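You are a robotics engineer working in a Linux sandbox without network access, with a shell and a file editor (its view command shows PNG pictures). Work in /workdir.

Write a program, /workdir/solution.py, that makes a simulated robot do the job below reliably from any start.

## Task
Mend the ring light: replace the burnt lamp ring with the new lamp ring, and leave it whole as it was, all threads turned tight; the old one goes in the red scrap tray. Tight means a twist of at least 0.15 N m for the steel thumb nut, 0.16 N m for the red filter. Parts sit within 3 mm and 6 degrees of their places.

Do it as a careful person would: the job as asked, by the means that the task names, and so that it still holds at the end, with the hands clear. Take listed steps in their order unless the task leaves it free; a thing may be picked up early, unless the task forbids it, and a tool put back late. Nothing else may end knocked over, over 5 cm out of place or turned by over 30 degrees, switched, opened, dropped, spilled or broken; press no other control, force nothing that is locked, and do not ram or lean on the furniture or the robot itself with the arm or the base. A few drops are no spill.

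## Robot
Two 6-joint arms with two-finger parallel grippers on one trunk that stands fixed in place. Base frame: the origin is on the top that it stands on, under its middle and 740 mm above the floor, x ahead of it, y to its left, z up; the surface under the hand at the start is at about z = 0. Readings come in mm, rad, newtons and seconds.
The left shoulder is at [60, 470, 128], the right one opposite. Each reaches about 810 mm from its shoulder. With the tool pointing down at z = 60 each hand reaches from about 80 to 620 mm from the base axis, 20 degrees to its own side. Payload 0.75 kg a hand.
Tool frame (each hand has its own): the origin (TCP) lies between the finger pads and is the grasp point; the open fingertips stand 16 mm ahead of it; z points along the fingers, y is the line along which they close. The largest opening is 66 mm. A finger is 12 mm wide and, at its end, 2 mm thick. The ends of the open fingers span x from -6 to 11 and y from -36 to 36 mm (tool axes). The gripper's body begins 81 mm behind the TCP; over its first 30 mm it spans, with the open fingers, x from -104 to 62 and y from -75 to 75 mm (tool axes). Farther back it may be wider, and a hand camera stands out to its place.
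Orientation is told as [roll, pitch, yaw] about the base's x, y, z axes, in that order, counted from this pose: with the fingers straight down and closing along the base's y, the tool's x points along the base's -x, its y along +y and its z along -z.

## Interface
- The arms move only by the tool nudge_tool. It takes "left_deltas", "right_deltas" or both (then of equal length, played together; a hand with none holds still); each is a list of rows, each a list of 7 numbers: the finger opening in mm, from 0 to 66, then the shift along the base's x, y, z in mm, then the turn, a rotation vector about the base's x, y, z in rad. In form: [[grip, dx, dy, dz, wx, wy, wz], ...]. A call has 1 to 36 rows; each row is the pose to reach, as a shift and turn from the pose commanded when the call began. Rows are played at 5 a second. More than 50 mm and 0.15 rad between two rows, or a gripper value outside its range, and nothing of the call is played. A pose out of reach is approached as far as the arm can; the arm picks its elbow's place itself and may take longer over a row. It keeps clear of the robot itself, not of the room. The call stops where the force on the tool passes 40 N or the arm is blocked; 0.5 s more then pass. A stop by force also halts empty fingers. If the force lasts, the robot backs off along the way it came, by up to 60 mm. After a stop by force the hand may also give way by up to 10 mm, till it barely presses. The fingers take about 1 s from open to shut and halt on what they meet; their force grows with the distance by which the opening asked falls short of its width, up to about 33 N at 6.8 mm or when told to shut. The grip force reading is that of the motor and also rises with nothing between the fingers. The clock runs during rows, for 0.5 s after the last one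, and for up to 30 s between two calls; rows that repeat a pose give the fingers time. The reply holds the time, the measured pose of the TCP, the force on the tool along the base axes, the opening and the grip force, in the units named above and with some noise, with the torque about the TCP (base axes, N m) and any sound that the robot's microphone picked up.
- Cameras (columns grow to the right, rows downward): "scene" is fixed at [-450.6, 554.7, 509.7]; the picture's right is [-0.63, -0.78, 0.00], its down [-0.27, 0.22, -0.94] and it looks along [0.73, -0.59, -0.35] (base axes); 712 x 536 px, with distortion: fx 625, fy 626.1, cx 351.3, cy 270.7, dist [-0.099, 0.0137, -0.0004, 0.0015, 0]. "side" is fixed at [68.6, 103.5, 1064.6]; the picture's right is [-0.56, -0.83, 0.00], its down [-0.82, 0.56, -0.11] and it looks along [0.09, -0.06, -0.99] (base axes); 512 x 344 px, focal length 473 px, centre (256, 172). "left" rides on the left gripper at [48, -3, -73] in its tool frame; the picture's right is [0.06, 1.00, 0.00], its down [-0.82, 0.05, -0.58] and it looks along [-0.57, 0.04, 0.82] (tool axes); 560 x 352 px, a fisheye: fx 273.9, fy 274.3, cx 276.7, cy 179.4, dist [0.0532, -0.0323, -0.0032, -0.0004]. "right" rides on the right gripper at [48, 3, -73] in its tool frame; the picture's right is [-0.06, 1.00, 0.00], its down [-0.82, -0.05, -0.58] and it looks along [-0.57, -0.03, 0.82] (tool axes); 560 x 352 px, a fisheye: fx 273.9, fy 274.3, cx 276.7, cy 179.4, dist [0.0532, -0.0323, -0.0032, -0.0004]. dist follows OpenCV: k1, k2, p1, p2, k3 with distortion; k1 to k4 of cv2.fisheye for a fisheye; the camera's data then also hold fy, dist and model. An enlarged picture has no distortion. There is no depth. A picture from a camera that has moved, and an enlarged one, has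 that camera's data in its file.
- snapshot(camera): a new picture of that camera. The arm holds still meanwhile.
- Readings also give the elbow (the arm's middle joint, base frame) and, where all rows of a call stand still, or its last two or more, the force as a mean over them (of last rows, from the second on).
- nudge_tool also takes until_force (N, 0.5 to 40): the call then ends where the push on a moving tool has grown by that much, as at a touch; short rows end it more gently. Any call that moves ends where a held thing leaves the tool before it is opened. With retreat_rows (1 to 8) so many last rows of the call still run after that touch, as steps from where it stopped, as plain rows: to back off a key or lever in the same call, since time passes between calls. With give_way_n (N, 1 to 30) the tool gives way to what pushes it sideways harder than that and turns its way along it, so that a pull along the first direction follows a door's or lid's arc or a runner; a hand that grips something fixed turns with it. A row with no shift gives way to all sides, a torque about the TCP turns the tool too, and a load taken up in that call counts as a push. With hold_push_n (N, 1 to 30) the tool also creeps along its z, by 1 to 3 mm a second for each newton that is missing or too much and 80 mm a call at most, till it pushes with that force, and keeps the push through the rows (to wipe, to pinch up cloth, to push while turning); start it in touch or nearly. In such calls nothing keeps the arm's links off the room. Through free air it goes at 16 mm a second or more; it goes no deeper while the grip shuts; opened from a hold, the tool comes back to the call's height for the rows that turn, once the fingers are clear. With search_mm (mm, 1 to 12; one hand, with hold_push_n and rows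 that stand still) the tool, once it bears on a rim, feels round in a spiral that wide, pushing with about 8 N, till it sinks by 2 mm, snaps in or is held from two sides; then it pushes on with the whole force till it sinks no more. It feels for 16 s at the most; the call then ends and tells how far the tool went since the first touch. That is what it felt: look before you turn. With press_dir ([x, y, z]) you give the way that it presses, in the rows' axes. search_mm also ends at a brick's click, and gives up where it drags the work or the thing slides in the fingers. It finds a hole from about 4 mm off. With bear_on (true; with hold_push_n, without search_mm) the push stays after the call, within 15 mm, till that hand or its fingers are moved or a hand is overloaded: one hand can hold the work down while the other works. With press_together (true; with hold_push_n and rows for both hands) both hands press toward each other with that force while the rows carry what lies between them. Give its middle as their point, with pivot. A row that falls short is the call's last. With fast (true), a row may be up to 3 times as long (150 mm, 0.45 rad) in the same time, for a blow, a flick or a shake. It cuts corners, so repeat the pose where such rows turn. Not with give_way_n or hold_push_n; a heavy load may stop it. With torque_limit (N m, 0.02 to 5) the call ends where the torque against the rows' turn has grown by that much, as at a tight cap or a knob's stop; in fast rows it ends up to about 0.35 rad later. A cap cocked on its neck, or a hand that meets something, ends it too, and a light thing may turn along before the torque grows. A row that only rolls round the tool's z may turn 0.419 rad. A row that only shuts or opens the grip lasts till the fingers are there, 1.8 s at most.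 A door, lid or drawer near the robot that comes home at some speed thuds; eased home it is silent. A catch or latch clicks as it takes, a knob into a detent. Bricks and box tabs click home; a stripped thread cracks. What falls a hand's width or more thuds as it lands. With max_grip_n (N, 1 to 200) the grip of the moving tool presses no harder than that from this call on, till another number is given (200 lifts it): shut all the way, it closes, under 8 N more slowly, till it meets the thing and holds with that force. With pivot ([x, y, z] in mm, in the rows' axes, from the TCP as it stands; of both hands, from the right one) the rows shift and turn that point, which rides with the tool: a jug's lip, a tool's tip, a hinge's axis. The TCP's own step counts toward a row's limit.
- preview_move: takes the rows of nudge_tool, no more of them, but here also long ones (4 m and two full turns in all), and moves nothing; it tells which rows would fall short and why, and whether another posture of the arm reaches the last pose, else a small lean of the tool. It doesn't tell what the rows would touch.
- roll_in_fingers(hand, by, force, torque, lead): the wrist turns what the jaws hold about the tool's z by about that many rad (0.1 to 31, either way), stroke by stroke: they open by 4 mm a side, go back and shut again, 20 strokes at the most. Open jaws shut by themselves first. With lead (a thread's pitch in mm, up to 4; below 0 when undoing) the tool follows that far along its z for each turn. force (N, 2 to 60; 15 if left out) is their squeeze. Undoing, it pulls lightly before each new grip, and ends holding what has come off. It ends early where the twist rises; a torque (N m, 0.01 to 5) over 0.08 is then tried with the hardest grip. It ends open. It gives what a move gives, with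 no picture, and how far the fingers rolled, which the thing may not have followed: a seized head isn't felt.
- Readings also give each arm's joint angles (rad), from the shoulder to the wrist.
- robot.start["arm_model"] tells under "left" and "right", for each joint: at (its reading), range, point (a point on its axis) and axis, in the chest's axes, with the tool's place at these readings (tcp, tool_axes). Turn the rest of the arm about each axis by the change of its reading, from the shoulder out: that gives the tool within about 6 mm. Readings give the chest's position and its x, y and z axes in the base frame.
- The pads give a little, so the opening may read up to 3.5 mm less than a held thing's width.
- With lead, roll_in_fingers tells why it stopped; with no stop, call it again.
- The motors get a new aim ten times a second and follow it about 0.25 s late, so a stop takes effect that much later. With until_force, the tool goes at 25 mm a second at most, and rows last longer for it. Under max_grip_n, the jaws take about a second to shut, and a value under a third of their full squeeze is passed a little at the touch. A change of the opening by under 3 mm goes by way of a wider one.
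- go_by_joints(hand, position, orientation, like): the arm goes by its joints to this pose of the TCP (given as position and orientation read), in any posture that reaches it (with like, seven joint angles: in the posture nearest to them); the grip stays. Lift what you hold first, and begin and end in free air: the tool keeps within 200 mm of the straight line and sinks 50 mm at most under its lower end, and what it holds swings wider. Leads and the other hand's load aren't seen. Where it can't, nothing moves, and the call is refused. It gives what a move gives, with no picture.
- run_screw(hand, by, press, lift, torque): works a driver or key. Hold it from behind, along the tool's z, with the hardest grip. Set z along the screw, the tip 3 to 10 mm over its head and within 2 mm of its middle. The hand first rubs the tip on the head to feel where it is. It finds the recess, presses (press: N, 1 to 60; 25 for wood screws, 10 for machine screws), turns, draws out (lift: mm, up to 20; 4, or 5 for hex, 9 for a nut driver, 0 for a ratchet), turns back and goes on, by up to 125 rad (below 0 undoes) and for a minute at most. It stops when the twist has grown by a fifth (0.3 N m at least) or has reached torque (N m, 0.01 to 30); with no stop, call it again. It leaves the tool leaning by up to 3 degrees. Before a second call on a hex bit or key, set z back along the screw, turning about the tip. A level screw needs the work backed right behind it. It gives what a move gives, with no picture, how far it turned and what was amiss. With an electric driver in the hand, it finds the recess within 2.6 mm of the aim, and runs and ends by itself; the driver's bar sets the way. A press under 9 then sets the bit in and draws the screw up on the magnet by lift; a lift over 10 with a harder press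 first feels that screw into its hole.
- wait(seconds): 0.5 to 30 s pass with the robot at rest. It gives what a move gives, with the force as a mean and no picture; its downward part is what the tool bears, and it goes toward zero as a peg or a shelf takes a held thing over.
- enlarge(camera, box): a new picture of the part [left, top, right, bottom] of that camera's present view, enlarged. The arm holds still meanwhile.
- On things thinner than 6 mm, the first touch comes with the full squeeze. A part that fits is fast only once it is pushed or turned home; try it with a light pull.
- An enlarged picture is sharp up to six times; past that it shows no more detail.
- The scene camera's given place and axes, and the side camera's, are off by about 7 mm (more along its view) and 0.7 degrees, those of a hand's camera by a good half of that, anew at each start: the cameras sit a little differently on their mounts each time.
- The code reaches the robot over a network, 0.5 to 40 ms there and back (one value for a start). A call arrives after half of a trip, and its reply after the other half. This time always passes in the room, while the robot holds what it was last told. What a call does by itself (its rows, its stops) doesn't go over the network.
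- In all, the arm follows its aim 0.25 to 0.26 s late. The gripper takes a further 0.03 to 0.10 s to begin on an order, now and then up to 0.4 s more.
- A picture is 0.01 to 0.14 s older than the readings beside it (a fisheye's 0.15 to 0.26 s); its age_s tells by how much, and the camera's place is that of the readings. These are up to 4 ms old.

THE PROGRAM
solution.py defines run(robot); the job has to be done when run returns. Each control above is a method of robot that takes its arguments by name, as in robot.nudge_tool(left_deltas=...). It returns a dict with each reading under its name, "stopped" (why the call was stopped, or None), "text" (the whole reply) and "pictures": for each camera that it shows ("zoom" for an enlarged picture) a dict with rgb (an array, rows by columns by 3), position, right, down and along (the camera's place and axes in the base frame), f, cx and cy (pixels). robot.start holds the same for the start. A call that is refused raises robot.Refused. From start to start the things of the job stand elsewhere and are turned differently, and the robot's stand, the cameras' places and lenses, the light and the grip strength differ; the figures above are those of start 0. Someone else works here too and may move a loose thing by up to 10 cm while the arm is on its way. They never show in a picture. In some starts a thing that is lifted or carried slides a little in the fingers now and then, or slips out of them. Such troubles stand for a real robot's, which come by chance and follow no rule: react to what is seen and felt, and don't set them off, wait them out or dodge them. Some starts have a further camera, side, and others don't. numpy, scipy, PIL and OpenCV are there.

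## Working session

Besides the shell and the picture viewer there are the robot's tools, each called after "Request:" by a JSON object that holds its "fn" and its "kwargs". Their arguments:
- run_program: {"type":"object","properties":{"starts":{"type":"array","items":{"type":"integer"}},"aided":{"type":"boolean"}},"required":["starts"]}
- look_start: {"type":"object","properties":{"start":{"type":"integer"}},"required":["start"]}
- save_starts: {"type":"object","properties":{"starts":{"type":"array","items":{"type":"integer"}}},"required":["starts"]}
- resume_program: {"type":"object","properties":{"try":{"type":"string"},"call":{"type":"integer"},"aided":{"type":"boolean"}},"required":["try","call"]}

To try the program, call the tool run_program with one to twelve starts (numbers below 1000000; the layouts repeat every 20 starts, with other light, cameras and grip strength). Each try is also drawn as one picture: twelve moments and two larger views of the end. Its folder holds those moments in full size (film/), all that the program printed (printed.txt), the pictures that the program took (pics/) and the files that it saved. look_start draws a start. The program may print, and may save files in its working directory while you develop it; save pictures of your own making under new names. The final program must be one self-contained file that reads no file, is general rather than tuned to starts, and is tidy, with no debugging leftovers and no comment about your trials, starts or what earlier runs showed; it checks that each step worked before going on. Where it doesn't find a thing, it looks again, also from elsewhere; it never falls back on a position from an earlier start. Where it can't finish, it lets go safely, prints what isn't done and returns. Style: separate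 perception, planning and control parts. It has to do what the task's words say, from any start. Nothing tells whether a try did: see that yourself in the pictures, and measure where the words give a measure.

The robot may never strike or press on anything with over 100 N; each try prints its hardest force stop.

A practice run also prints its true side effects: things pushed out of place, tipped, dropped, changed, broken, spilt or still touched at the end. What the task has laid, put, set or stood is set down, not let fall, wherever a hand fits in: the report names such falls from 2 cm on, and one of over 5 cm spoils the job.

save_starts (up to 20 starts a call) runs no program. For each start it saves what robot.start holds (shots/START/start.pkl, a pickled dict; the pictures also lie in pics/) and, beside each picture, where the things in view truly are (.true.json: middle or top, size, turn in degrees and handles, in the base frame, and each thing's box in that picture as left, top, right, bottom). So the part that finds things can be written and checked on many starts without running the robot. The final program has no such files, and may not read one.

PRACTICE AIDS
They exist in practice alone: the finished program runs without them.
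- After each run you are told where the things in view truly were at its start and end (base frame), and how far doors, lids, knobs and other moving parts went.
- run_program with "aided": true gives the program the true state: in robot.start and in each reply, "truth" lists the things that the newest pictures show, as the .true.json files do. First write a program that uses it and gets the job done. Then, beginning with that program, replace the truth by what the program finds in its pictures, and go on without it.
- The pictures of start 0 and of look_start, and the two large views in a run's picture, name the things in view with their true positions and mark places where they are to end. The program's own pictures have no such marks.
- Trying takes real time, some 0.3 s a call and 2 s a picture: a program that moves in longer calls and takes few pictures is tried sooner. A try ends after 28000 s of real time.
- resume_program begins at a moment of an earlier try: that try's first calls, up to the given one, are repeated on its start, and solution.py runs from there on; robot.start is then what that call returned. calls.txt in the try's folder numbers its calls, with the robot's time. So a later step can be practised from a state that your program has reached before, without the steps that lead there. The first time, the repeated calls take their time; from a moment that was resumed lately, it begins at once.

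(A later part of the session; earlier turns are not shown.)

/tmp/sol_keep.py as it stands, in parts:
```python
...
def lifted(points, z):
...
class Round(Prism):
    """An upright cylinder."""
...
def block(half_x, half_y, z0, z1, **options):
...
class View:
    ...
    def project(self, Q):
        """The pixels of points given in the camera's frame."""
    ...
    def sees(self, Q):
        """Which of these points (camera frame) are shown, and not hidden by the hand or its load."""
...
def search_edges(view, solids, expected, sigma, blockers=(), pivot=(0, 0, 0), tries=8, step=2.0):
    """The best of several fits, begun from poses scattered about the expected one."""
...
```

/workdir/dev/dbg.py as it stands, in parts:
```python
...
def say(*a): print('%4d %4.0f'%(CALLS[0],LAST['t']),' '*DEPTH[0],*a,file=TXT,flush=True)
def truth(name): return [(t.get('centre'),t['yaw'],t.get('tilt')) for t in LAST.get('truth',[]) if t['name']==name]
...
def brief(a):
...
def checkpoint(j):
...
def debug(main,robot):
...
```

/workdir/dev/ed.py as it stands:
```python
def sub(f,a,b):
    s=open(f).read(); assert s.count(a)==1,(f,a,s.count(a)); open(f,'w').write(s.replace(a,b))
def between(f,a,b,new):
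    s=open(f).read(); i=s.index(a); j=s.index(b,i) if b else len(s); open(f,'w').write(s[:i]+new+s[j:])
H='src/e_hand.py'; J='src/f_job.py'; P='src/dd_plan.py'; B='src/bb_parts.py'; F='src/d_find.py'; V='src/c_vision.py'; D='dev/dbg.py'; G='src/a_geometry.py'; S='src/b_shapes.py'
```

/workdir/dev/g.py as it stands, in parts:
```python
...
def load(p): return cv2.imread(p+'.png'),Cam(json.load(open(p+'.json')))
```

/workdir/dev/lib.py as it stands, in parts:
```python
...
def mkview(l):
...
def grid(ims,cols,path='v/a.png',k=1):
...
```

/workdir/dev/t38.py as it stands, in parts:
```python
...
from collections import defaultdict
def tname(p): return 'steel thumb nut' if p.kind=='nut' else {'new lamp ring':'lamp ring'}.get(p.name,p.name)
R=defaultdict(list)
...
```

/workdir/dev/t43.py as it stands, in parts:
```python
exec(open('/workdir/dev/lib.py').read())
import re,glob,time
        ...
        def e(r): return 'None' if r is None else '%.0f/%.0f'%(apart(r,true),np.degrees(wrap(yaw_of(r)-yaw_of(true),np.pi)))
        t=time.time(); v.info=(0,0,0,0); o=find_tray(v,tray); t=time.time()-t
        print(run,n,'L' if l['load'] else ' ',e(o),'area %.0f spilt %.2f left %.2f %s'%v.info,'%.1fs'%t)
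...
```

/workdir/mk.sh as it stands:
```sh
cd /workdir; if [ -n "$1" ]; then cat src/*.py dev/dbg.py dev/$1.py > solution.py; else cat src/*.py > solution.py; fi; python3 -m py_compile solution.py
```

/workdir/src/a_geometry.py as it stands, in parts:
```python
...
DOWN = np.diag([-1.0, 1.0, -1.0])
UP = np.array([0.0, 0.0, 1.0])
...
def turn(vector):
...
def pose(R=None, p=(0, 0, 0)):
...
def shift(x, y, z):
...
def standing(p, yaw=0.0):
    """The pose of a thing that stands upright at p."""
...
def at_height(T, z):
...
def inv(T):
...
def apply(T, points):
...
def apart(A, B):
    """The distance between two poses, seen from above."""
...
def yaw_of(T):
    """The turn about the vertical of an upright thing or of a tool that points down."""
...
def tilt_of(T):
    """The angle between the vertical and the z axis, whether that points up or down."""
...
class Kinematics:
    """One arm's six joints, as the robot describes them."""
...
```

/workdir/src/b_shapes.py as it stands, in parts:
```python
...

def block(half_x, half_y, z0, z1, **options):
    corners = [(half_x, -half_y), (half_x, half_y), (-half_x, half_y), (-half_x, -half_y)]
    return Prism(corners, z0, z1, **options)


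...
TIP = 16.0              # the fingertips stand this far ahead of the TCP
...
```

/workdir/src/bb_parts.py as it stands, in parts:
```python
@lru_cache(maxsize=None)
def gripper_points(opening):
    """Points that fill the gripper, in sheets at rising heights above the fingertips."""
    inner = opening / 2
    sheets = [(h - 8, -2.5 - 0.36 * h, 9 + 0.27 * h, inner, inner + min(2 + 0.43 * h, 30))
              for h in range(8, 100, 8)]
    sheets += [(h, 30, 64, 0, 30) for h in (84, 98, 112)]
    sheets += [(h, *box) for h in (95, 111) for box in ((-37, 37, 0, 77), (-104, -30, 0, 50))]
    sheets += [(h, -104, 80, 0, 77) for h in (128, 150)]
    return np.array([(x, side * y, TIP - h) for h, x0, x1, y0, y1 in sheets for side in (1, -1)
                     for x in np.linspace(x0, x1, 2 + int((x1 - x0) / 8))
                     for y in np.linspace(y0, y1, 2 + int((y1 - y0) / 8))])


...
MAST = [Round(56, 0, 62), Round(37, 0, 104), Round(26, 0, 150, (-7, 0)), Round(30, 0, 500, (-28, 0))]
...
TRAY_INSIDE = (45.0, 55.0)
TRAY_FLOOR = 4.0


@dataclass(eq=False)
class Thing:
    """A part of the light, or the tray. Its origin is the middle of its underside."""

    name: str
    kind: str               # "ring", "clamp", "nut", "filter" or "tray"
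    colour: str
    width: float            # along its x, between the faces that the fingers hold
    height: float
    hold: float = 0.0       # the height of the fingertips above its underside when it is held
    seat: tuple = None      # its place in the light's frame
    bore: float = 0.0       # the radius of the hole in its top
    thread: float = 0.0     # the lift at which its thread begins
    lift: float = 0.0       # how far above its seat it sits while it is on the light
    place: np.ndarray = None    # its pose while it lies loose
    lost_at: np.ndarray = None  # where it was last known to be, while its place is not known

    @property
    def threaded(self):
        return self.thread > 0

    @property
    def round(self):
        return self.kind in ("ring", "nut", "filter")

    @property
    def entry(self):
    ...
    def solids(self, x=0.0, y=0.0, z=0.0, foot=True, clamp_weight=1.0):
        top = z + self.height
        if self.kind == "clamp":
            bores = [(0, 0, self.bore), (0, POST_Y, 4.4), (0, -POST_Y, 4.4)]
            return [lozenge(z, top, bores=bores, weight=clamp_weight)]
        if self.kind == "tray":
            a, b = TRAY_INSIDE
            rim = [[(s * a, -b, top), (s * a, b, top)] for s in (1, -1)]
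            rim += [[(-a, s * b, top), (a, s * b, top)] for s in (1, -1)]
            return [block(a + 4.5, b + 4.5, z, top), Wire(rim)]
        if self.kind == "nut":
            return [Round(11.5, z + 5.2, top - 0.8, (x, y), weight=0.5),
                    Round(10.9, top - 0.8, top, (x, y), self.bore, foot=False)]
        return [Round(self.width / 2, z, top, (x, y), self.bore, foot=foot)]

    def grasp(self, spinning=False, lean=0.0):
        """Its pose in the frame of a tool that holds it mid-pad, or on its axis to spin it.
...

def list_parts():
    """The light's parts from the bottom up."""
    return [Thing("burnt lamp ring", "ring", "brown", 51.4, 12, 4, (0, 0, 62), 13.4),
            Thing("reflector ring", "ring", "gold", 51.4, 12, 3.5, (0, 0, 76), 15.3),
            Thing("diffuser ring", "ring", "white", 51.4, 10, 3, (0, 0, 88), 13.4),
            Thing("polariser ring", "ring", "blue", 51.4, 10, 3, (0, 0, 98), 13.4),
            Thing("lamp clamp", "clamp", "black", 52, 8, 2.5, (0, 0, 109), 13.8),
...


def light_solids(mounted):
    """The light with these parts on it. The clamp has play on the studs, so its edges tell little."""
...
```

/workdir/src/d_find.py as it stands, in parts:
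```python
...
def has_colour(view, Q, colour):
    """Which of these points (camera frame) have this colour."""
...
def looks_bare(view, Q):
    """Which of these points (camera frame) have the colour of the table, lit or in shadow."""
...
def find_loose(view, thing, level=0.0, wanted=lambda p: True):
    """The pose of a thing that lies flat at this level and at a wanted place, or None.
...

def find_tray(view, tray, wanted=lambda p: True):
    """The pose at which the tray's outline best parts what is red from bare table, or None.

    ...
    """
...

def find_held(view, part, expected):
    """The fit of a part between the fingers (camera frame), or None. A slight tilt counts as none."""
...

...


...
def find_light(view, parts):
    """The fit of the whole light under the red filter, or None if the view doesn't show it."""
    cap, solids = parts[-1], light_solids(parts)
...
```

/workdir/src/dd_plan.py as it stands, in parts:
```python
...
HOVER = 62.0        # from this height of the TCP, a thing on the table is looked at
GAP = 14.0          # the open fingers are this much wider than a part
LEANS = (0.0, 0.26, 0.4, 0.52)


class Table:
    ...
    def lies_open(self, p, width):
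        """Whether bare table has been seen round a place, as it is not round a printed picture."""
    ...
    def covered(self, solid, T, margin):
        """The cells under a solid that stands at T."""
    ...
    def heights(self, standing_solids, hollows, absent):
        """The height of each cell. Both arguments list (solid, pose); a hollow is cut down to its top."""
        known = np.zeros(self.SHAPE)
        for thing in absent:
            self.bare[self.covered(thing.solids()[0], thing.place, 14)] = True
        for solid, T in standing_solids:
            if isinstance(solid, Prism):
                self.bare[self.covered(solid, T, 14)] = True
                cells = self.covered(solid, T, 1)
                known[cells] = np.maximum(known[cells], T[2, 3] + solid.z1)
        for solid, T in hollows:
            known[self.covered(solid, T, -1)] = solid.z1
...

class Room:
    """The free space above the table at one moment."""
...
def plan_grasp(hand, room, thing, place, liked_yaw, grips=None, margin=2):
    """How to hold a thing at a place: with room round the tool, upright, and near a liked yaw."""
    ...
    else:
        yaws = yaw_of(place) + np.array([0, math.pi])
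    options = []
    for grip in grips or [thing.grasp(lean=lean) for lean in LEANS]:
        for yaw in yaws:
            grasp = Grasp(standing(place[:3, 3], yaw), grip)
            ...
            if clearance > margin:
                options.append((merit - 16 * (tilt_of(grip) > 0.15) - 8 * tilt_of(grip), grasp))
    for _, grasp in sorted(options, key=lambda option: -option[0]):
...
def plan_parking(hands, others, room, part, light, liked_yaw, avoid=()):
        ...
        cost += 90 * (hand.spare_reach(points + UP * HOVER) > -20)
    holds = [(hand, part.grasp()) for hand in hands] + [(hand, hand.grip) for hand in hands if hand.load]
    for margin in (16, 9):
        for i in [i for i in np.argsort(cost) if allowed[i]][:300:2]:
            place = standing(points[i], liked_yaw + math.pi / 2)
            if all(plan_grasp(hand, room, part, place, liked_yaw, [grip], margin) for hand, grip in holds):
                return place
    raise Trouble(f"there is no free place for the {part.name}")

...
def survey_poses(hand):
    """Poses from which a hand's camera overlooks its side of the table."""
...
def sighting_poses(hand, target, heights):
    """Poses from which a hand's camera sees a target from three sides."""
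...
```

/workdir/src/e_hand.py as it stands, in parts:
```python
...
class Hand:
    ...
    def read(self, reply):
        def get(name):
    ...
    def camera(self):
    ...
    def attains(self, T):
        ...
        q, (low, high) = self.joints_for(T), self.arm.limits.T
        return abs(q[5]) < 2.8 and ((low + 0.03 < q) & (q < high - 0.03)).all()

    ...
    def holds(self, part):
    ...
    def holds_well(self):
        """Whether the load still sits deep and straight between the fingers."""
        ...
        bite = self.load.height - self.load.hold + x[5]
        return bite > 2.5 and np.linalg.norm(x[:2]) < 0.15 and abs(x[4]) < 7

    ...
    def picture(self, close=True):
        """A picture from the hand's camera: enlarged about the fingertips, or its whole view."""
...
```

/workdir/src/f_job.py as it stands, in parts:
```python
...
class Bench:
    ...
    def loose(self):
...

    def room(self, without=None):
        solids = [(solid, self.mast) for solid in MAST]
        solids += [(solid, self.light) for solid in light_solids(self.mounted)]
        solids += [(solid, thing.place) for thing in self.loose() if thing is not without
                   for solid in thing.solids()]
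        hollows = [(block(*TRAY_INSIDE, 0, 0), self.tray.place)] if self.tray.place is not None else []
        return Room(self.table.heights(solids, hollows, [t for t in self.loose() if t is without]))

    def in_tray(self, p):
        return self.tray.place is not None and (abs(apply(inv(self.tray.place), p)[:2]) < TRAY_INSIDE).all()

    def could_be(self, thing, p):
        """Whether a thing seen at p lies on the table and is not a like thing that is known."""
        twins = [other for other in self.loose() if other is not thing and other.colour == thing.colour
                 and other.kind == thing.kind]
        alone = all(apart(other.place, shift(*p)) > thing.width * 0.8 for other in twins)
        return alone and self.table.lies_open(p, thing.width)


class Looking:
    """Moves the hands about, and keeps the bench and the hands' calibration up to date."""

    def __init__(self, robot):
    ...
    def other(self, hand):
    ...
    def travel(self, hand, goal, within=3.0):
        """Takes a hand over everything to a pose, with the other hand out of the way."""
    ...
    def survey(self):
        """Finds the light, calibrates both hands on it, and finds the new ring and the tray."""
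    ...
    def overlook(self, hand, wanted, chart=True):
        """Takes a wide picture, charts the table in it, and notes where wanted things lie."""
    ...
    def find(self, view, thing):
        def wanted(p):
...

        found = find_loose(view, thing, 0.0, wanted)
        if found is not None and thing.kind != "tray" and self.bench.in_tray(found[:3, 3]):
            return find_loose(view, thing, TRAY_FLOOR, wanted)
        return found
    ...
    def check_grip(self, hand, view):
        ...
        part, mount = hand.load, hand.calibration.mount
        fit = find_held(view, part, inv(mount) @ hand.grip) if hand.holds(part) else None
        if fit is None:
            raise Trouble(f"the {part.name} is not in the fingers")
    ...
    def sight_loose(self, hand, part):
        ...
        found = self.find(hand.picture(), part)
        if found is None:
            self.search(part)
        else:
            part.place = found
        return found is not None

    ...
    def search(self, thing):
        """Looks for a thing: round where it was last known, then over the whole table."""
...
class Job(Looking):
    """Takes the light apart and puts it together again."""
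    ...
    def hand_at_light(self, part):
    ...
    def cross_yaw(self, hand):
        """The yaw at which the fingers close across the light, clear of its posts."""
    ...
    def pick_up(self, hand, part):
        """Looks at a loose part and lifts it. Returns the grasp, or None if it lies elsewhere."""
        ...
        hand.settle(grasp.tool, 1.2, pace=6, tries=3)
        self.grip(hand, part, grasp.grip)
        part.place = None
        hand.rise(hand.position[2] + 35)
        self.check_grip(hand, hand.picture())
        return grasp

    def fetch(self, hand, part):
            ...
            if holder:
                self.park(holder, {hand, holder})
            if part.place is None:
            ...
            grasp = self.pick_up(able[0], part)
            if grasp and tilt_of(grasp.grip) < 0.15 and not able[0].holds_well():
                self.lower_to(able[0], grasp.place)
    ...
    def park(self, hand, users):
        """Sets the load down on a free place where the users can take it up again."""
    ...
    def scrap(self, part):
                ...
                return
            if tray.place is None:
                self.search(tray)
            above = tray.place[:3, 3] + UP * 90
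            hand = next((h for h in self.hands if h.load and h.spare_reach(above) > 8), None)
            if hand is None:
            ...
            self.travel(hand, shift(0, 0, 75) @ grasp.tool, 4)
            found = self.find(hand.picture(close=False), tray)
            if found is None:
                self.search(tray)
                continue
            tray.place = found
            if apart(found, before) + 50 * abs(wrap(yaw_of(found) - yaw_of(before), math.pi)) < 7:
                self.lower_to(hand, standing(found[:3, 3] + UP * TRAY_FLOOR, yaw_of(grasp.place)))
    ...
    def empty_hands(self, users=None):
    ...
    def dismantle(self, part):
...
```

```bash
cd /workdir; python3 - <<'E'
exec(open('dev/ed.py').read())
between(F,'def find_tray(view','def find_held(view','''def beyond_outline(solid, x, eye, points):
    """How far points of the table lie outside what a solid at x (place and yaw) hides from an eye."""
    corners = np.r_[lifted(solid.outline, solid.z0), lifted(solid.outline, solid.z1)]
    rays = apply(standing((*x[:2], 0), x[2]), corners) - eye
    sides = ConvexHull(eye[:2] - rays[:, :2] * eye[2] / rays[:, 2:]).equations
    return (points @ sides[:, :2].T + sides[:, 2]).max(1)


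def find_tray(view, tray, wanted):
    """The pose at which the tray's outline best parts its colour from bare table, or None."""
    eye, body = view.camera[:3, 3], tray.solids()[0]
    cell, shape = eye[2] / 130, (360, 360)
    ground = (np.indices(shape).reshape(2, -1).T - 180) * cell + eye[:2]
    Q = apply(inv(view.camera), lifted(ground, 0))
    seen = view.sees(Q)
    red, bare = seen.copy(), seen.copy()
    red[seen], bare[seen] = has_colour(view, Q[seen], tray.colour), looks_bare(view, Q[seen])
    blobs = ndimage.label(ndimage.binary_opening(red.reshape(shape), iterations=2))[0].ravel()
    areas = np.bincount(blobs)[1:] * cell ** 2
    for blob in 1 + np.argsort(-areas)[:(areas > 2000).sum()]:
        middle = ground[blobs == blob].mean(0)
        near = ((blobs > 0) | bare) & (np.linalg.norm(ground - middle, axis=1) < 140)
        points, labels = ground[near], np.where(bare[near], 1, -1)
        starts = [np.r_[middle, yaw] for yaw in np.arange(4) * math.pi / 4]
        starts += [] if tray.place is None else [np.r_[tray.place[:2, 3], yaw_of(tray.place)]]
        fits = [least_squares(lambda x: np.tanh(beyond_outline(body, x, eye, points) / 3) - labels,
                              start, x_scale=(1, 1, 0.02), ftol=1e-3) for start in starts]
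        x = min(fits, key=lambda fit: fit.cost * (0.7 if fit is fits[-1] else 1)).x
        inside = seen & (beyond_outline(body, x, eye, ground) < 0)
        filled = red[inside].sum()
        if filled > max(4000 / cell ** 2, 12 * bare[inside].sum(), inside.sum() / 2) and wanted(np.r_[x[:2], 0]):
            return standing((*x[:2], 0), x[2])
    return None


''')
between(B,'            a, b = TRAY_INSIDE\n','        if self.kind == "nut"','''            return [block(*np.add(TRAY_INSIDE, 4.5), z, top)]
''')
between(J,'    def could_be(self','\n\nclass Looking','''    def could_be(self, thing, p):
        """Whether a thing seen at p lies on the table, and is not a known part or the hole in one."""
        parts = [other for other in self.loose() if other is not thing and self.tray not in (thing, other)]
        alone = all(apart(other.place, shift(*p)) > 0.4 * (thing.width + other.width) for other in parts)
        return alone and self.table.lies_open(p, thing.width)
''')
sub(J,'''        found = find_loose(view, thing, 0.0, wanted)
        if found is not None and thing.kind != "tray" and self.bench.in_tray(found[:3, 3]):
''','''        if thing is self.bench.tray:
            return find_tray(view, thing, wanted)
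        found = find_loose(view, thing, 0.0, wanted)
        if found is not None and self.bench.in_tray(found[:3, 3]):
''')
sub(J,'''            if found is None:
                self.search(tray)
                continue
''','''            if found is None:
                self.empty_hands(self.hands)
                self.search(tray)
                continue
''')
sub(J,'''            if tray.place is None:
                self.search(tray)
            above''','''            if tray.place is None:
                self.empty_hands(self.hands)
                self.search(tray)
            above''')
sub(J,'''            found = self.find(hand.picture(close=False), tray)
            if found is None:
                self.empty_hands(self.hands)
                self.search(tray)
                continue
''','''            found = self.find(hand.picture(close=False), tray)
            if found is None:
                self.empty_hands(self.hands)
                self.search(tray)
                continue
''')
E
sed -i 's/o=find_tray(v,tray)/o=find_tray(v,tray,lambda p:True)/; s/,.area %.0f spilt %.2f left %.2f %s.%v.info//' dev/t43.py
export OMP_NUM_THREADS=1 OPENBLAS_NUM_THREADS=1; (python3 dev/t43.py 025_start93 025_start91 025_start90 025_start87 > /tmp/o1 &  python3 dev/t43.py 025_start94 025_start89 023_start75 023_start79 024_start77 024_start84 025_start88 > /tmp/o2; wait); cat /tmp/o1 /tmp/o2 | awk '{k=$1; $1=""; $NF=""; a[k]=a[k] " |" $0} END{for(k in a) print k,a[k]}'
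```

```text
025_start90  | 15 1/-2  | 30 5/-2  | 32 2/-2  | 328 L 1/-3  | 330 L 2/-3 
025_start91  | 15 4/-1  | 17 2/2  | 372 L 5/-2  | 374 L 5/2  | 376 L 4/-2 
025_start93  | 15 None  | 17 None  | 19 15/4  | 30 6/2  | 32 None  | 357 L 11/4  | 359 L None  | 361 L None  | 363 L None 
024_start84  | 15 None  | 17 None  | 19 7/0  | 30 3/0  | 32 2/0  | 356 L 2/1 
025_start94  | 15 2/-1  | 355 L 6/-1 
023_start75  | 15 None  | 17 None  | 19 14/-4  | 30 None  | 32 None  | 34 9/-2  | 353 L 16/-3  | 355 L 16/-3  | 357 L 15/-2 
024_start77  | 15 11/86  | 30 1/-2  | 32 2/-1  | 363 L 4/-2 
025_start87  | 15 4/0  | 391 L 3/-0 
025_start88  | 15 None  | 17 None  | 19 None  | 30 4/-0  | 32 5/-1  | 439 L 1/-0 
025_start89  | 15 4/-2  | 358 L 8/-2 
023_start79  | 15 None  | 17 None  | 19 14/1  | 30 None  | 32 None  | 34 4/1  | 358 L 4/1  | 360 L 5/1  | 362 L 7/0 
```

```bash
cd /workdir; python3 - <<'E'
exec(open('dev/ed.py').read())
sub(F,'''        starts = [np.r_[middle, yaw] for yaw in np.arange(4) * math.pi / 4]
        starts += [] if tray.place is None else [np.r_[tray.place[:2, 3], yaw_of(tray.place)]]
        fits = [least_squares(lambda x: np.tanh(beyond_outline(body, x, eye, points) / 3) - labels,
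                              start, x_scale=(1, 1, 0.02), ftol=1e-3) for start in starts]
        x = min(fits, key=lambda fit: fit.cost * (0.7 if fit is fits[-1] else 1)).x
''','''        starts = [np.r_[middle, yaw] for yaw in np.arange(4) * math.pi / 4]
        starts += [] if tray.place is None else [np.r_[tray.place[:2, 3], yaw_of(tray.place)]]
        fits = [least_squares(lambda x: np.tanh(beyond_outline(body, x, eye, points) / 3) - labels,
                              start, x_scale=(1, 1, 0.02), ftol=1e-3) for start in starts]
        x = fits[np.argmin([fit.cost * (0.7 if k == 4 else 1) for k, fit in enumerate(fits)])].x
''')
sub(F,'''bare table, or None."""
    eye, body''','''bare table, or None.

    Where it was last seen is tried too, and is preferred.
    """
    eye, body''')
E
ls dev; cat dev/pics.py; ls -t dev/e*.py | head -3; cat $(ls -t dev/e[0-9]*.py | head -1)
```

```text
dbg.py
dims0.py
e1.py
e2.py
e3.py
e4.py
e5.py
e6.py
e7.py
e8.py
e_hand_v1.py
ed.py
ef.py
full.py
g.py
h1.py
lib.py
m0.py
pics.py
res.py
rolls.py
show.py
slides.py
sum.py
t1.py
t10.py
t11.py
t12.py
t13.py
t14.py
t2.py
t20.py
t21.py
t22.py
t23.py
t24.py
t25.py
t26.py
t27.py
t28.py
t29.py
t3.py
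t30.py
t31.py
t32.py
t33.py
t34.py
t35.py
t36.py
t37.py
t38.py
t39.py
t4.py
t40.py
t41.py
t42.py
t43.py
t5.py
t6.py
t7.py
t8.py
t9.py
import pickle,sys,os,glob,cv2,numpy as np
def load(run):
    run=glob.glob('/workdir/runs/%s*'%run)[0] if not os.path.isdir(run) else run
    L=pickle.load(open(run+'/log.pkl','rb')); F=sorted((f for f in glob.glob(run+'/pics/*.png') if not os.path.basename(f).startswith('000')),key=lambda f:int(os.path.basename(f).split('_')[0]))
    for l,f in zip(L,F[len(F)-len(L):] if len(F)>=len(L) else F): l['file']=f
    return L
def rgb(l): return cv2.imread(l['file'])[...,::-1]
if __name__=='__main__':
    L=load(sys.argv[1]); ns=[int(a) for a in sys.argv[3:]]; k=float(sys.argv[2])
    ims=[]
    for l in L:
        if l['n'] in ns:
            im=cv2.resize(cv2.imread(l['file']),None,fx=k,fy=k,interpolation=cv2.INTER_AREA); cv2.putText(im,str(l['n']),(3,14),0,.5,(0,255,255),1); ims.append(im)
    cols=min(len(ims),max(1,int(1400/ims[0].shape[1]))); h=max(i.shape[0] for i in ims); w=max(i.shape[1] for i in ims); R=-(-len(ims)//cols); o=np.zeros((R*h,cols*w,3),np.uint8)
    for n,i in enumerate(ims): o[n//cols*h:n//cols*h+i.shape[0],n%cols*w:n%cols*w+i.shape[1]]=i
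    cv2.imwrite('/workdir/v/a.png',o)
dev/e8.py
dev/e7.py
dev/ed.py
def main(robot):
    j=restore('/workdir/runs/019_start41/ck_216.pkl',robot); b=j.bench
    trace(Hand,'play',lambda h,r,s:CALLS[0]>240 and say('   play',len(s),state(h),'aim',(h.aim-h.reading)[:3,3],'sag',np.degrees(h.sag),'M',h.moment*100),False)
    j.put_on(b.parts[5])
def run(robot): debug(main,robot)
```

```bash
cd /workdir; cat > dev/t44.py <<'E'
exec(open('/workdir/dev/lib.py').read())
ims=[]
for run in ('025_start83','021_start56','024_start46'):
    L=pics.load(run); c=[t['centre'] for l in L[:12] for t in l['truth'] if t['name']=='red filter'][0]; C=[]
    for l in L:
        for t in l['truth']:
            if t['name']=='steel thumb nut' and t.get('tilt',0)>30 and l['light'] is not None:
                p=np.array(t['centre'],float)+np.r_[l['light'][:2,3]-c[:2],0]; Q=apply(inv(l['cam']),p[None]); l['rgb']=np.zeros((352,560,3),np.uint8) if l['model'] else np.zeros((768,768,3),np.uint8); v=mkview(l); v.blockers=v.fingers
                if v.sees(Q)[0]: C.append((l['f'][0]/np.linalg.norm(Q),l['n'],l,v.project(Q)[0]))
    C.sort(key=lambda c:-c[0])
    for s,n,l,u in C[:5]:
        im=pics.rgb(l)[...,::-1].copy(); r=int(30*s); im=cv2.getRectSubPix(im,(2*r,2*r),tuple(map(float,u))); im=cv2.resize(im,(240,240),interpolation=cv2.INTER_CUBIC); cv2.putText(im,'%s %d'%(run[-2:],n),(2,14),0,.5,(0,255,255)); ims.append(im)
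grid(ims,5)
E
python3 dev/t44.py
```

```text
(no output)
```

View /workdir/v/a.png

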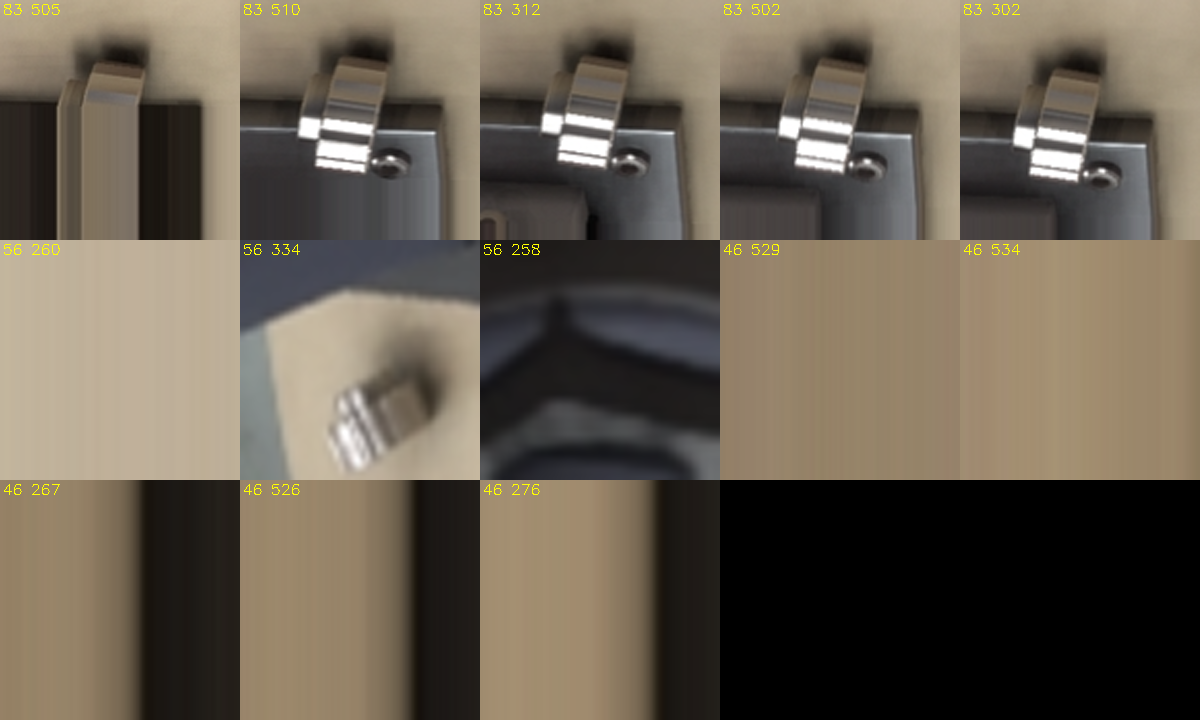

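```bash
cd /workdir; cat > dev/t45.py <<'E'
import glob,pickle,sys,numpy as np
for d in sorted(glob.glob('runs/02[1-5]_start*')):
    L=pickle.load(open(d+'/log.pkl','rb')); last={}; out=[]
    for l in L:
        for t in l['truth'] or []:
            if 'centre' not in t or t['name']=='steel thumb nut': continue
            c=np.array(t['centre']); k=t['name']
            if k in last and c[2]<16 and last[k][0][2]<16 and np.linalg.norm(c-last[k][0])>12 and not last[k][2]: out.append((k,last[k][1],l['n'],int(np.linalg.norm(c-last[k][0]))))
            last[k]=[c,l['n'],False]
        if l['load']:
            k={'new lamp ring':'lamp ring'}.get(l['load'],l['load'])
            if k in last: last[k][2]=True
    if out: print(d,out)
E
python3 dev/t45.py; python3 - <<'E'
exec(open('/workdir/dev/lib.py').read())
s=pickle.load(open('shots/0/start.pkl','rb')); k=Kinematics(s,'left'); print(np.degrees(k.limits),k.span,k.hand_length,k.points,k.axes,np.degrees(k.rest))
E
```

```text
runs/021_start46 [('burnt lamp ring', 339, 343, 71)]
runs/021_start55 [('red filter', 289, 293, 52)]
runs/021_start56 [('burnt lamp ring', 347, 353, 83)]
runs/022_start50 [('lamp clamp', 495, 498, 66)]
runs/023_start71 [('lamp ring', 382, 386, 68)]
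runs/024_start84 [('reflector ring', 392, 395, 86)]
runs/025_start86 [('lamp ring', 368, 372, 74)]
runs/025_start91 [('lamp ring', 409, 413, 90)]
runs/025_start96 [('burnt lamp ring', 347, 351, 52)]
[[-175.  175.]
 [-104.   70.]
 [   2.  178.]
 [-175.  175.]
 [-105.  126.]
 [-175.  175.]] 605.8776616265063 199.71627374853557 [[ 59.81 469.92  80.1 ]
 [ 59.81 469.92 128.1 ]
 [112.54 407.65 422.9 ]
 [239.3  258.1  462.6 ]
 [302.63 183.32 482.4 ]
 [301.73 184.32 377.7 ]] [[ 0.    0.   -1.  ]
 [ 0.76  0.65  0.  ]
 [ 0.76  0.65  0.  ]
 [-0.63  0.75 -0.2 ]
 [ 0.76  0.65 -0.  ]
 [ 0.01 -0.01  1.  ]] [ 49.75   4.24  74.31   0.05 102.18  49.52]
```

```bash
cd /workdir; cp -r src /tmp/src_bak5; python3 - <<'E'
exec(open('dev/ed.py').read())
sub(S,'def block(half_x','''class Moved:
    """A solid that is given another pose within its thing's frame."""

    def __init__(self, solid, T):
        self.solid, self.T = solid, T
        self.weight, self.planes = solid.weight, solid.planes @ inv(T)

    def edges(self, eye, step):
        points, directions = self.solid.edges(apply(inv(self.T), eye), step)
        return apply(self.T, points), directions @ self.T[:3, :3].T


def block(half_x''')
sub(B,'''TRAY_FLOOR = 4.0

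''','''TRAY_FLOOR = 4.0

# A thumb nut: the height of its head's middle, and the tilts at which it can lie still.
NUT_MIDDLE = 10.3
NUT_RESTS = (0.0, 0.93, math.pi / 2, math.pi)


def tipped(tilt):
    """The pose of a nut that is tipped about x and touches the table, with its head over the origin."""
    height = max(radius * math.sin(tilt) + (NUT_MIDDLE - z) * math.cos(tilt)
                 for radius, z in ((7.6, 0), (11.5, 5.2), (11.5, 15), (10.9, 15.8)))
    return pose(turn([tilt, 0, 0]), UP * height) @ shift(0, 0, -NUT_MIDDLE)

''')
sub(B,'''    lost_at: np.ndarray = None  # where it was last known to be, while its place is not known
''','''    lost_at: np.ndarray = None  # where it was last known to be, while its place is not known
    fallen: bool = False        # whether it has fallen since it was last held upright
    tilt: float = 0.0           # how far a nut lies tipped over; its place stays upright beneath it
''')
sub(B,'''        return self.kind in ("ring", "nut", "filter")
''','''        """Whether it looks the same from all sides."""
        return self.kind in ("ring", "nut", "filter") and math.sin(self.tilt) < 0.3
''')
sub(B,'''            return [Round(11.5, z + 5.2, top - 0.8, (x, y), weight=0.5),
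                    Round(10.9, top - 0.8, top, (x, y), self.bore, foot=False)]
''','''            head = [Round(11.5, z + 5.2, top - 0.8, (x, y), weight=0.5),
                    Round(10.9, top - 0.8, top, (x, y), self.bore, foot=False)]
            hub = Round(7.6, 0, 5.2, bore=self.bore)
            return [Moved(solid, tipped(self.tilt)) for solid in (*head, hub)] if self.tilt else head
''')
sub(B,'''

def list_parts():''','''
    def grasps(self):
        """The ways to hold it as it lies, from the best one on."""
        if not self.tilt:
            return [self.grasp(lean=lean) for lean in (0.0, 0.26, 0.4, 0.52)]
        height = max(apply(tipped(self.tilt), UP * NUT_MIDDLE)[2], 9)
        return [pose(turn([0, -lean, 0]), (3, 0, TIP - 5))
                @ pose(DOWN @ turn(UP * side * math.pi / 2), (0, 0, height))
                for side in (1, -1) for lean in (0.6, 0.3, 0.0)[::side]]

    def tip_up(self, grip):
        """Turns a tipped nut toward upright, by leaning the tool that holds it over to its camera's side.

        Returns the grip that sets it down so.
        """
        held = grip @ tipped(self.tilt)
        if grip[0, 1] > 0:
            self.tilt = max(self.tilt - tilt_of(grip) - 0.78, 0.05)
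        return held @ inv(tipped(self.tilt))


def list_parts():''')
sub(P,'LEANS = (0.0, 0.26, 0.4, 0.52)\n','')
sub(P,'''        yaws = yaw_of(place) + np.array([0, math.pi])
    options = []
    for grip in grips or [thing.grasp(lean=lean) for lean in LEANS]:
''','''        yaws = yaw_of(place) + np.array([0] if thing.tilt else [0, math.pi])
    options = []
    for rank, grip in enumerate(grips or thing.grasps()):
''')
sub(P,'options.append((merit - 16 * (tilt_of(grip) > 0.15) - 8 * tilt_of(grip), grasp))','options.append((merit - 17 * (rank > 0) - rank, grasp))')
sub(P,'''    holds = [(hand, part.grasp()) for hand in hands] + [(hand, hand.grip) for hand in hands if hand.load]
    for margin in (16, 9):
        for i in [i for i in np.argsort(cost) if allowed[i]][:300:2]:
            place = standing(points[i], liked_yaw + math.pi / 2)
            if all(plan_grasp(hand, room, part, place, liked_yaw, [grip], margin) for hand, grip in holds):
                return place
''','''    holds = [(hand, hand.grip) for hand in hands if hand.load] + [(hand, part.grasps()[0]) for hand in hands]
    turns = np.arange(8) * math.pi / 4 if part.tilt and not part.round else [0]
    for margin in (16, 9):
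        for i in [i for i in np.argsort(cost) if allowed[i]][:300:2]:
            for place in [standing(points[i], liked_yaw + math.pi / 2 + angle) for angle in turns]:
                if all(plan_grasp(hand, room, part, place, liked_yaw, [grip], margin) for hand, grip in holds):
                    return place
''')
sub(P,'''        for thing in absent:
            self.bare[self.covered(thing.solids()[0], thing.place, 14)] = True
''','''        for solid, T in absent:
            self.bare[self.covered(solid, T, 14)] = True
''')
sub(P,'''The height of each cell. Both arguments list (solid, pose); a hollow is cut down to its top.''','''The height of each cell. The arguments list (solid, pose); a hollow is cut down to its top.''')
sub(P,'''            if isinstance(solid, Prism):
                self.bare[self.covered(solid, T, 14)] = True
                cells = self.covered(solid, T, 1)
                known[cells] = np.maximum(known[cells], T[2, 3] + solid.z1)
''','''            self.bare[self.covered(solid, T, 14)] = True
            cells = self.covered(solid, T, 1)
            known[cells] = np.maximum(known[cells], T[2, 3] + solid.z1)
''')
between(J,'    def room(self','    def in_tray','''    def room(self, without=None):
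        solids = [(solid, self.mast) for solid in MAST]
        solids += [(solid, self.light) for solid in light_solids(self.mounted)]
        absent = []
        for thing in self.loose():
            (absent if thing is without else solids).append((replace(thing, tilt=0).solids()[0], thing.place))
        hollows = [(block(*TRAY_INSIDE, 0, 0), self.tray.place)] if self.tray.place is not None else []
        return Room(self.table.heights(solids, hollows, absent))

''')
sub(H,'''        return abs(q[5]) < 2.8 and ((low + 0.03 < q) & (q < high - 0.03)).all()''','''        return q[4] > 0.3 and abs(q[5]) < 2.8 and ((low + 0.03 < q) & (q < high - 0.03)).all()''')
sub(H,'''        return bite > 2.5 and''','''        return not self.load.tilt and bite > 2.5 and''')
sub(H,'''    sheets += [(h, -104, 80, 0, 77) for h in (128, 150)]
''','''    sheets += [(h, -104, 80, 0, 77) for h in (128, 150)] + [(h, -50, 50, 0, 50) for h in (185, 220, 255)]
''')
sub(J,'''        fit = find_held(view, part, inv(mount) @ hand.grip) if hand.holds(part) else None
''','''        if part.tilt and hand.holds(part):
            return
        fit = find_held(view, part, inv(mount) @ hand.grip) if hand.holds(part) else None
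''')
sub(J,'''        self.grip(hand, part, grasp.grip)
        part.place = None
''','''        self.grip(hand, part, grasp.grip)
        part.place, part.fallen = None, part.tilt > 0
        if part.tilt:
            hand.grip = part.tip_up(hand.grip)
''')
sub(J,'''            if grasp and tilt_of(grasp.grip) < 0.15 and not able[0].holds_well():''','''            if grasp and not part.tilt and tilt_of(grasp.grip) < 0.15 and not able[0].holds_well():''')
sub(J,'''                self.park(holder, {hand, holder})''','''                self.park(holder, {holder if part.tilt else hand, holder})''')
E
cat > dev/e9.py <<'E'
def main(robot):
    j=Job(robot); b=j.bench; j.survey(); nut=b.parts[6]; j.dismantle(nut); checkpoint(j)
    hand=j.hand_at_light(nut); real=Job.find
    def find(s,view,thing):
        if not thing.tilt: return real(s,view,thing)
        thing.tilt=min(NUT_RESTS,key=lambda t:abs(t-thing.tilt))
        tr=[t for t in truth('steel thumb nut') if t[0][2]<30]
        if not thing.tilt: return real(s,view,thing)
        fit=search_edges(view,thing.solids(),inv(view.camera)@thing.place,np.r_[.012,.012,.01 if thing.round else .3,4,4,1.5],view.blockers,(0,0,10),10,1.0)
        T=view.camera@fit.T; say('tipped find %.2f'%thing.tilt,brief(T),brief(fit),tr)
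        return standing((*T[:2,3],0),yaw_of(T))
    Job.find=find
    def shoot():
        p=nut.place[:3,3]; note=(nut.place.copy(),nut.tilt)
        for T in sighting_poses(hand,p,[250,200,250])+survey_poses(hand)[:4]:
            with suppress(Trouble): j.travel(hand,T,15); j.overlook(hand,[]); LOG[-1]['nut']=note
        for T in sighting_poses(hand,p,[170]*3):
            with suppress(Trouble): j.travel(hand,T,15); hand.picture(); LOG[-1]['nut']=note
        for k in range(3):
            g=plan_grasp(hand,b.room(nut),replace(nut,tilt=0),nut.place,j.cross_yaw(hand)+(k-1)*1.6,[nut.grasp()])
            if g: j.travel(hand,at_height(g.tool,HOVER),4); hand.picture(); LOG[-1]['nut']=note
    def tip(to):
        old,gr=Thing.tip_up,Thing.grasps
        if nut.tilt==0: nut.tilt=1e-6
        elif to>nut.tilt: Thing.grasps=lambda s: gr(s)[::-1]
        t0=nut.tilt
        def tip_up(s,grip):
            held=grip@tipped(s.tilt)@standing((0,0,0),math.pi*(t0<.1)); s.tilt=to; return held@inv(tipped(to))
        Thing.tip_up=tip_up
        f=Job.find
        if t0<.1: Job.find=lambda s,v,t: real(s,v,replace(t,tilt=0,place=None) if False else t)
        for _ in range(3):
            if j.pick_up(hand,nut): break
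        Job.find=f; Thing.tip_up,Thing.grasps=old,gr
        j.park(hand,{hand})
    def up():
        for _ in range(3):
            if j.pick_up(hand,nut): break
        j.park(hand,{hand})
    for step in (lambda:tip(1.37),up,lambda:tip(.93),up,lambda:tip(1.37),lambda:tip(2.94),up,up):
        step(); say('STATE',nut.tilt,[t for t in truth('steel thumb nut') if t[0][2]<30]); shoot()
def run(robot): debug(main,robot)
E
python3 - <<'E'
s=open('/workdir/dev/e9.py').read()
s=s.replace("        if t0<.1: Job.find=lambda s,v,t: real(s,v,replace(t,tilt=0,place=None) if False else t)\n","""        def f0(s,v,t):
            t.tilt=0; r=real(s,v,t); t.tilt=1e-6; return r
        if t0<.1: Job.find=f0
""")
open('/workdir/dev/e9.py','w').write(s)
E
sh mk.sh e9
```

```text
Traceback (most recent call last):
  File "<stdin>", line 120, in <module>
  File "<string>", line 2, in sub
AssertionError: ('src/e_hand.py', '    sheets += [(h, -104, 80, 0, 77) for h in (128, 150)]\n', 0)
```

Request:
{"fn": "run_program", "kwargs": {"starts": [3,10], "aided": true}}

```text
start 3: the program ran to its end; ended at 869 s after 496 calls; force stops 0; side effects: none; picture: runs/026_start3/film.png
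truly, at the start (base frame, mm): lamp ring middle [153.0, -113.0, 7.0], turned -78.0 degrees; reflector ring middle [310.0, 30.0, 82.0], turned -90.0 degrees; diffuser ring middle [310.0, 30.0, 93.0], turned -90.0 degrees; polariser ring middle [310.0, 30.0, 103.0], turned -90.0 degrees; lamp clamp middle [310.0, 30.0, 113.0], turned -90.0 degrees; steel thumb nut middle [310.0, 73.0, 125.0], turned -90.0 degrees; steel thumb nut middle [310.0, -13.0, 125.0], turned -90.0 degrees; red filter middle [310.0, 30.0, 124.0], turned -90.0 degrees; burnt lamp ring middle [310.0, 30.0, 69.0], turned -90.0 degrees; red scrap tray top [280.0, -270.0, 4.0], turned -90.0 degrees; scrap tray middle [280.0, -270.0, 14.0], turned -90.0 degrees; ring light leaflet middle [573.0, -61.0, 133.0], turned -93.0 degrees
truly, at the end (base frame, mm): lamp ring middle [153.0, -113.0, 7.0], turned -78.0 degrees; reflector ring middle [310.0, 30.0, 82.0], turned -90.0 degrees; diffuser ring middle [310.0, 30.0, 93.0], turned -90.0 degrees; polariser ring middle [310.0, 30.0, 103.0], turned -90.0 degrees; lamp clamp middle [310.0, 30.0, 113.0], turned -90.0 degrees; steel thumb nut middle [310.0, 73.0, 125.0], turned -90.0 degrees; steel thumb nut middle [289.0, -126.0, 8.0], turned -16.0 degrees; red filter middle [310.0, 30.0, 124.0], turned -90.0 degrees; burnt lamp ring middle [310.0, 30.0, 69.0], turned -90.0 degrees; red scrap tray top [280.0, -270.0, 4.0], turned -90.0 degrees; scrap tray middle [280.0, -270.0, 14.0], turned -90.0 degrees; ring light leaflet middle [573.0, -61.0, 133.0], turned -93.0 degrees; notebook middle [600.0, 490.0, 7.0], turned -82.0 degrees

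start 10: the program ran to its end; ended at 214 s after 102 calls; force stops 0; side effects: none; picture: runs/026_start10/film.png
truly, at the start (base frame, mm): lamp ring middle [81.0, -75.0, 7.0], turned -164.0 degrees; reflector ring middle [210.0, 80.0, 82.0], turned -90.0 degrees; diffuser ring middle [210.0, 80.0, 93.0], turned -90.0 degrees; polariser ring middle [210.0, 80.0, 103.0], turned -90.0 degrees; lamp clamp middle [210.0, 80.0, 113.0], turned -90.0 degrees; steel thumb nut middle [210.0, 123.0, 125.0], turned -90.0 degrees; steel thumb nut middle [210.0, 37.0, 125.0], turned -90.0 degrees; red filter middle [210.0, 80.0, 124.0], turned -90.0 degrees; burnt lamp ring middle [210.0, 80.0, 69.0], turned -90.0 degrees; red scrap tray top [246.0, -56.0, 4.0], turned -66.0 degrees; ring light leaflet middle [483.0, 190.0, 133.0], turned -84.0 degrees; scrap tray middle [246.0, -56.0, 14.0], turned -66.0 degrees
truly, at the end (base frame, mm): lamp ring middle [81.0, -75.0, 7.0], turned -164.0 degrees; reflector ring middle [210.0, 80.0, 82.0], turned -90.0 degrees; diffuser ring middle [210.0, 80.0, 93.0], turned -90.0 degrees; polariser ring middle [210.0, 80.0, 103.0], turned -90.0 degrees; lamp clamp middle [210.0, 80.0, 113.0], turned -90.0 degrees; steel thumb nut middle [210.0, 123.0, 125.0], turned -90.0 degrees; steel thumb nut middle [280.0, 286.0, 8.0], turned -154.0 degrees; red filter middle [210.0, 80.0, 124.0], turned -90.0 degrees; burnt lamp ring middle [210.0, 80.0, 69.0], turned -90.0 degrees; red scrap tray top [246.0, -56.0, 4.0], turned -66.0 degrees; ring light leaflet middle [483.0, 190.0, 133.0], turned -84.0 degrees; scrap tray middle [246.0, -56.0, 14.0], turned -66.0 degrees; pen pot middle [550.0, -420.0, 49.0],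 turned -90.0 degrees; notebook middle [500.0, 540.0, 7.0], turned -82.0 degrees; steel parts dish middle [520.0, -690.0, 21.0], turned -90.0 degrees
CRASH Trouble('the right thumb nut is not in the fingers')
```

```bash
cd /workdir; grep -n "128, 150" src/*.py; python3 - <<'E'
exec(open('dev/ed.py').read())
s=open(H).read(); print('gripper_points' in s, [f for f in (B,S,P) if 'def gripper_points' in open(f).read()])
sub(B,'''    sheets += [(h, -104, 80, 0, 77) for h in (128, 150)]
''','''    sheets += [(h, -104, 80, 0, 77) for h in (128, 150)] + [(h, -50, 50, 0, 50) for h in (185, 220, 255)]
''')
sub(J,'''        fit = find_held(view, part, inv(mount) @ hand.grip) if hand.holds(part) else None
''','''        if part.tilt and hand.holds(part):
            return
        fit = find_held(view, part, inv(mount) @ hand.grip) if hand.holds(part) else None
''')
sub(J,'''        self.grip(hand, part, grasp.grip)
        part.place = None
''','''        self.grip(hand, part, grasp.grip)
        part.place, part.fallen = None, part.tilt > 0
        if part.tilt:
            hand.grip = part.tip_up(hand.grip)
''')
sub(J,'''            if grasp and tilt_of(grasp.grip) < 0.15 and not able[0].holds_well():''','''            if grasp and not part.tilt and tilt_of(grasp.grip) < 0.15 and not able[0].holds_well():''')
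sub(J,'''                self.park(holder, {hand, holder})''','''                self.park(holder, {holder if part.tilt else hand, holder})''')
print('ok')
E
sh mk.sh e9; grep -v "travel\|sight\|roll\|back\|settle" runs/026_start3/log.txt | sed -n 20,50p | cut -c1-190
```

```text
src/bb_parts.py:9:    sheets += [(h, -104, 80, 0, 77) for h in (128, 150)]
False ['src/bb_parts.py']
ok
 105  200   push [-0.5 -1.2 -0.6] [ 311.1 -128.5   23.7] yaw 32 w 22.3 F [ 0.4  0.5 -1.5] tw 0.06
 106  201   push [ 0.2 -0.8 -1.2] [ 310.3 -128.8   22.3] yaw 33 w 22.3 F [-1.1 -0.7  0.9] tw -0.03
 107  202   push [ 0.6 -1.3 -3.1] [ 310.  -128.4   22.2] yaw 33 w 22.3 F [ 1.3 -0.1  3.9] tw -0.04
 108  203   push [ 0.1 -1.5 -5.1] [ 310.4 -128.3   22.2] yaw 32 w 22.3 F [-0.7 -0.3 10. ] tw -0.01
 108  203   touch True 2.1 [-0.7 -0.3 10. ]
 110  206   push [ 0.7  0.9 -1. ] [ 309.8 -129.5   63. ] yaw 32 w 34.4 F [-1.3 -1.7 -0.6] tw -0.01
 111  206   find right thumb nut [ 310.4 -129.     0. ]/122 [([310.0, 73.0, 125.0], -90.0, 0), ([290.0, -127.0, 8.0], 15.0, 0)]
 111  206   lower_to [ 310. -130.    0.]/123 True
 111  206  > pick_up right right thumb nut
 115  216   find right thumb nut [ 309.4 -127.7    0. ]/122 [([310.0, 73.0, 125.0], -90.0, 0), ([290.0, -127.0, 8.0], 15.0, 0)]
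 117  218   find right thumb nut [ 309.4 -126.1    0. ]/122 [([310.0, 73.0, 125.0], -90.0, 0), ([290.0, -127.0, 8.0], 15.0, 0)]
 120  223   push [ 0.2 -0.8  1.3] [ 300.2 -124.7   50.6] yaw 172 w 22.8 F [ 1.2  3.9 -1.4] tw -0.05
 121  223   grip [-34.2   0.   -0.   -0.   -1.2   0.5] w 22.8 at [ 310.2 -125.9   35.7] [([310.0, 73.0, 125.0], -90.0, 0), ([290.0, -125.0, 42.0], 15.0, 1)]
 121  223  > park right [right]
 125  231   grip [-34.2   0.   -0.   -0.   -1.2   0.6] w 22.8 at [ 308.1 -128.5   45.8] [([310.0, 73.0, 125.0], -90.0, 0), ([289.0, -128.0, 51.0], 15.0, 0)]
 127  234   push [-0.9 -0.3 -0.3] [ 300.9 -128.4   20.1] yaw 173 w 22.8 F [-0.1 -0.2 -0.8] tw 0.02
 128  235   push [-1.2 -0.2  0.2] [ 301.2 -128.6   17.6] yaw 173 w 22.8 F [-1.1 -2.3 -1.1] tw -0.04
 129  236   push [-1.  -0.5 -1.1] [ 301.  -128.3   16.9] yaw 172 w 22.8 F [ 0.4 -1.7  2.2] tw 0.05
 130  237   push [-1.  -0.5 -2.9] [ 301.  -128.3   16.7] yaw 173 w 22.8 F [-0.4  1.1  3.9] tw 0.02
 131  238   push [-1.1 -0.7 -4.8] [ 301.1 -128.1   16.6] yaw 173 w 22.8 F [-1.5 -3.3  5.1] tw 0.00
 131  238   touch True 1.8 [-1.5 -3.3  5.1]
 133  241   push [-0.4 -2.9 -1.3] [ 302.  -124.6   63.3] yaw 173 w 33.9 F [ 0.7  1.7 -1.3] tw -0.01
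 134  241   find right thumb nut [ 312.1 -129.4    0. ]/-97 [([310.0, 73.0, 125.0], -90.0, 0), ([291.0, -128.0, 8.0], 15.0, 0)]
 134  241   lower_to [ 310. -130.    0.]/-97 True
 134  241  STATE 0.0 [([291.0, -128.0, 8.0], 15.0, 0)]
 160  296  > pick_up right right thumb nut
 163  300   find right thumb nut [ 311.6 -128.9    0. ]/-97 [([310.0, 73.0, 125.0], -90.0, 0), ([291.0, -128.0, 8.0], 15.0, 0)]
 165  302   find right thumb nut [ 310.7 -128.9    0. ]/-97 [([310.0, 73.0, 125.0], -90.0, 0), ([291.0, -128.0, 8.0], 15.0, 0)]
 168  306   push [-0.9 -1.3 -0.2] [ 308.4 -127.6   54.4] yaw 173 w 22.8 F [ 1.9  4.6 -1. ] tw 0.04
 169  306   grip [-0.   0.  -0.   0.   1.8  2.5] w 22.8 at [ 313.  -128.2   37.9] [([310.0, 73.0, 125.0], -90.0, 0), ([292.0, -127.0, 44.0], 15.0, 0)]
 169  306  > park right [right]
```

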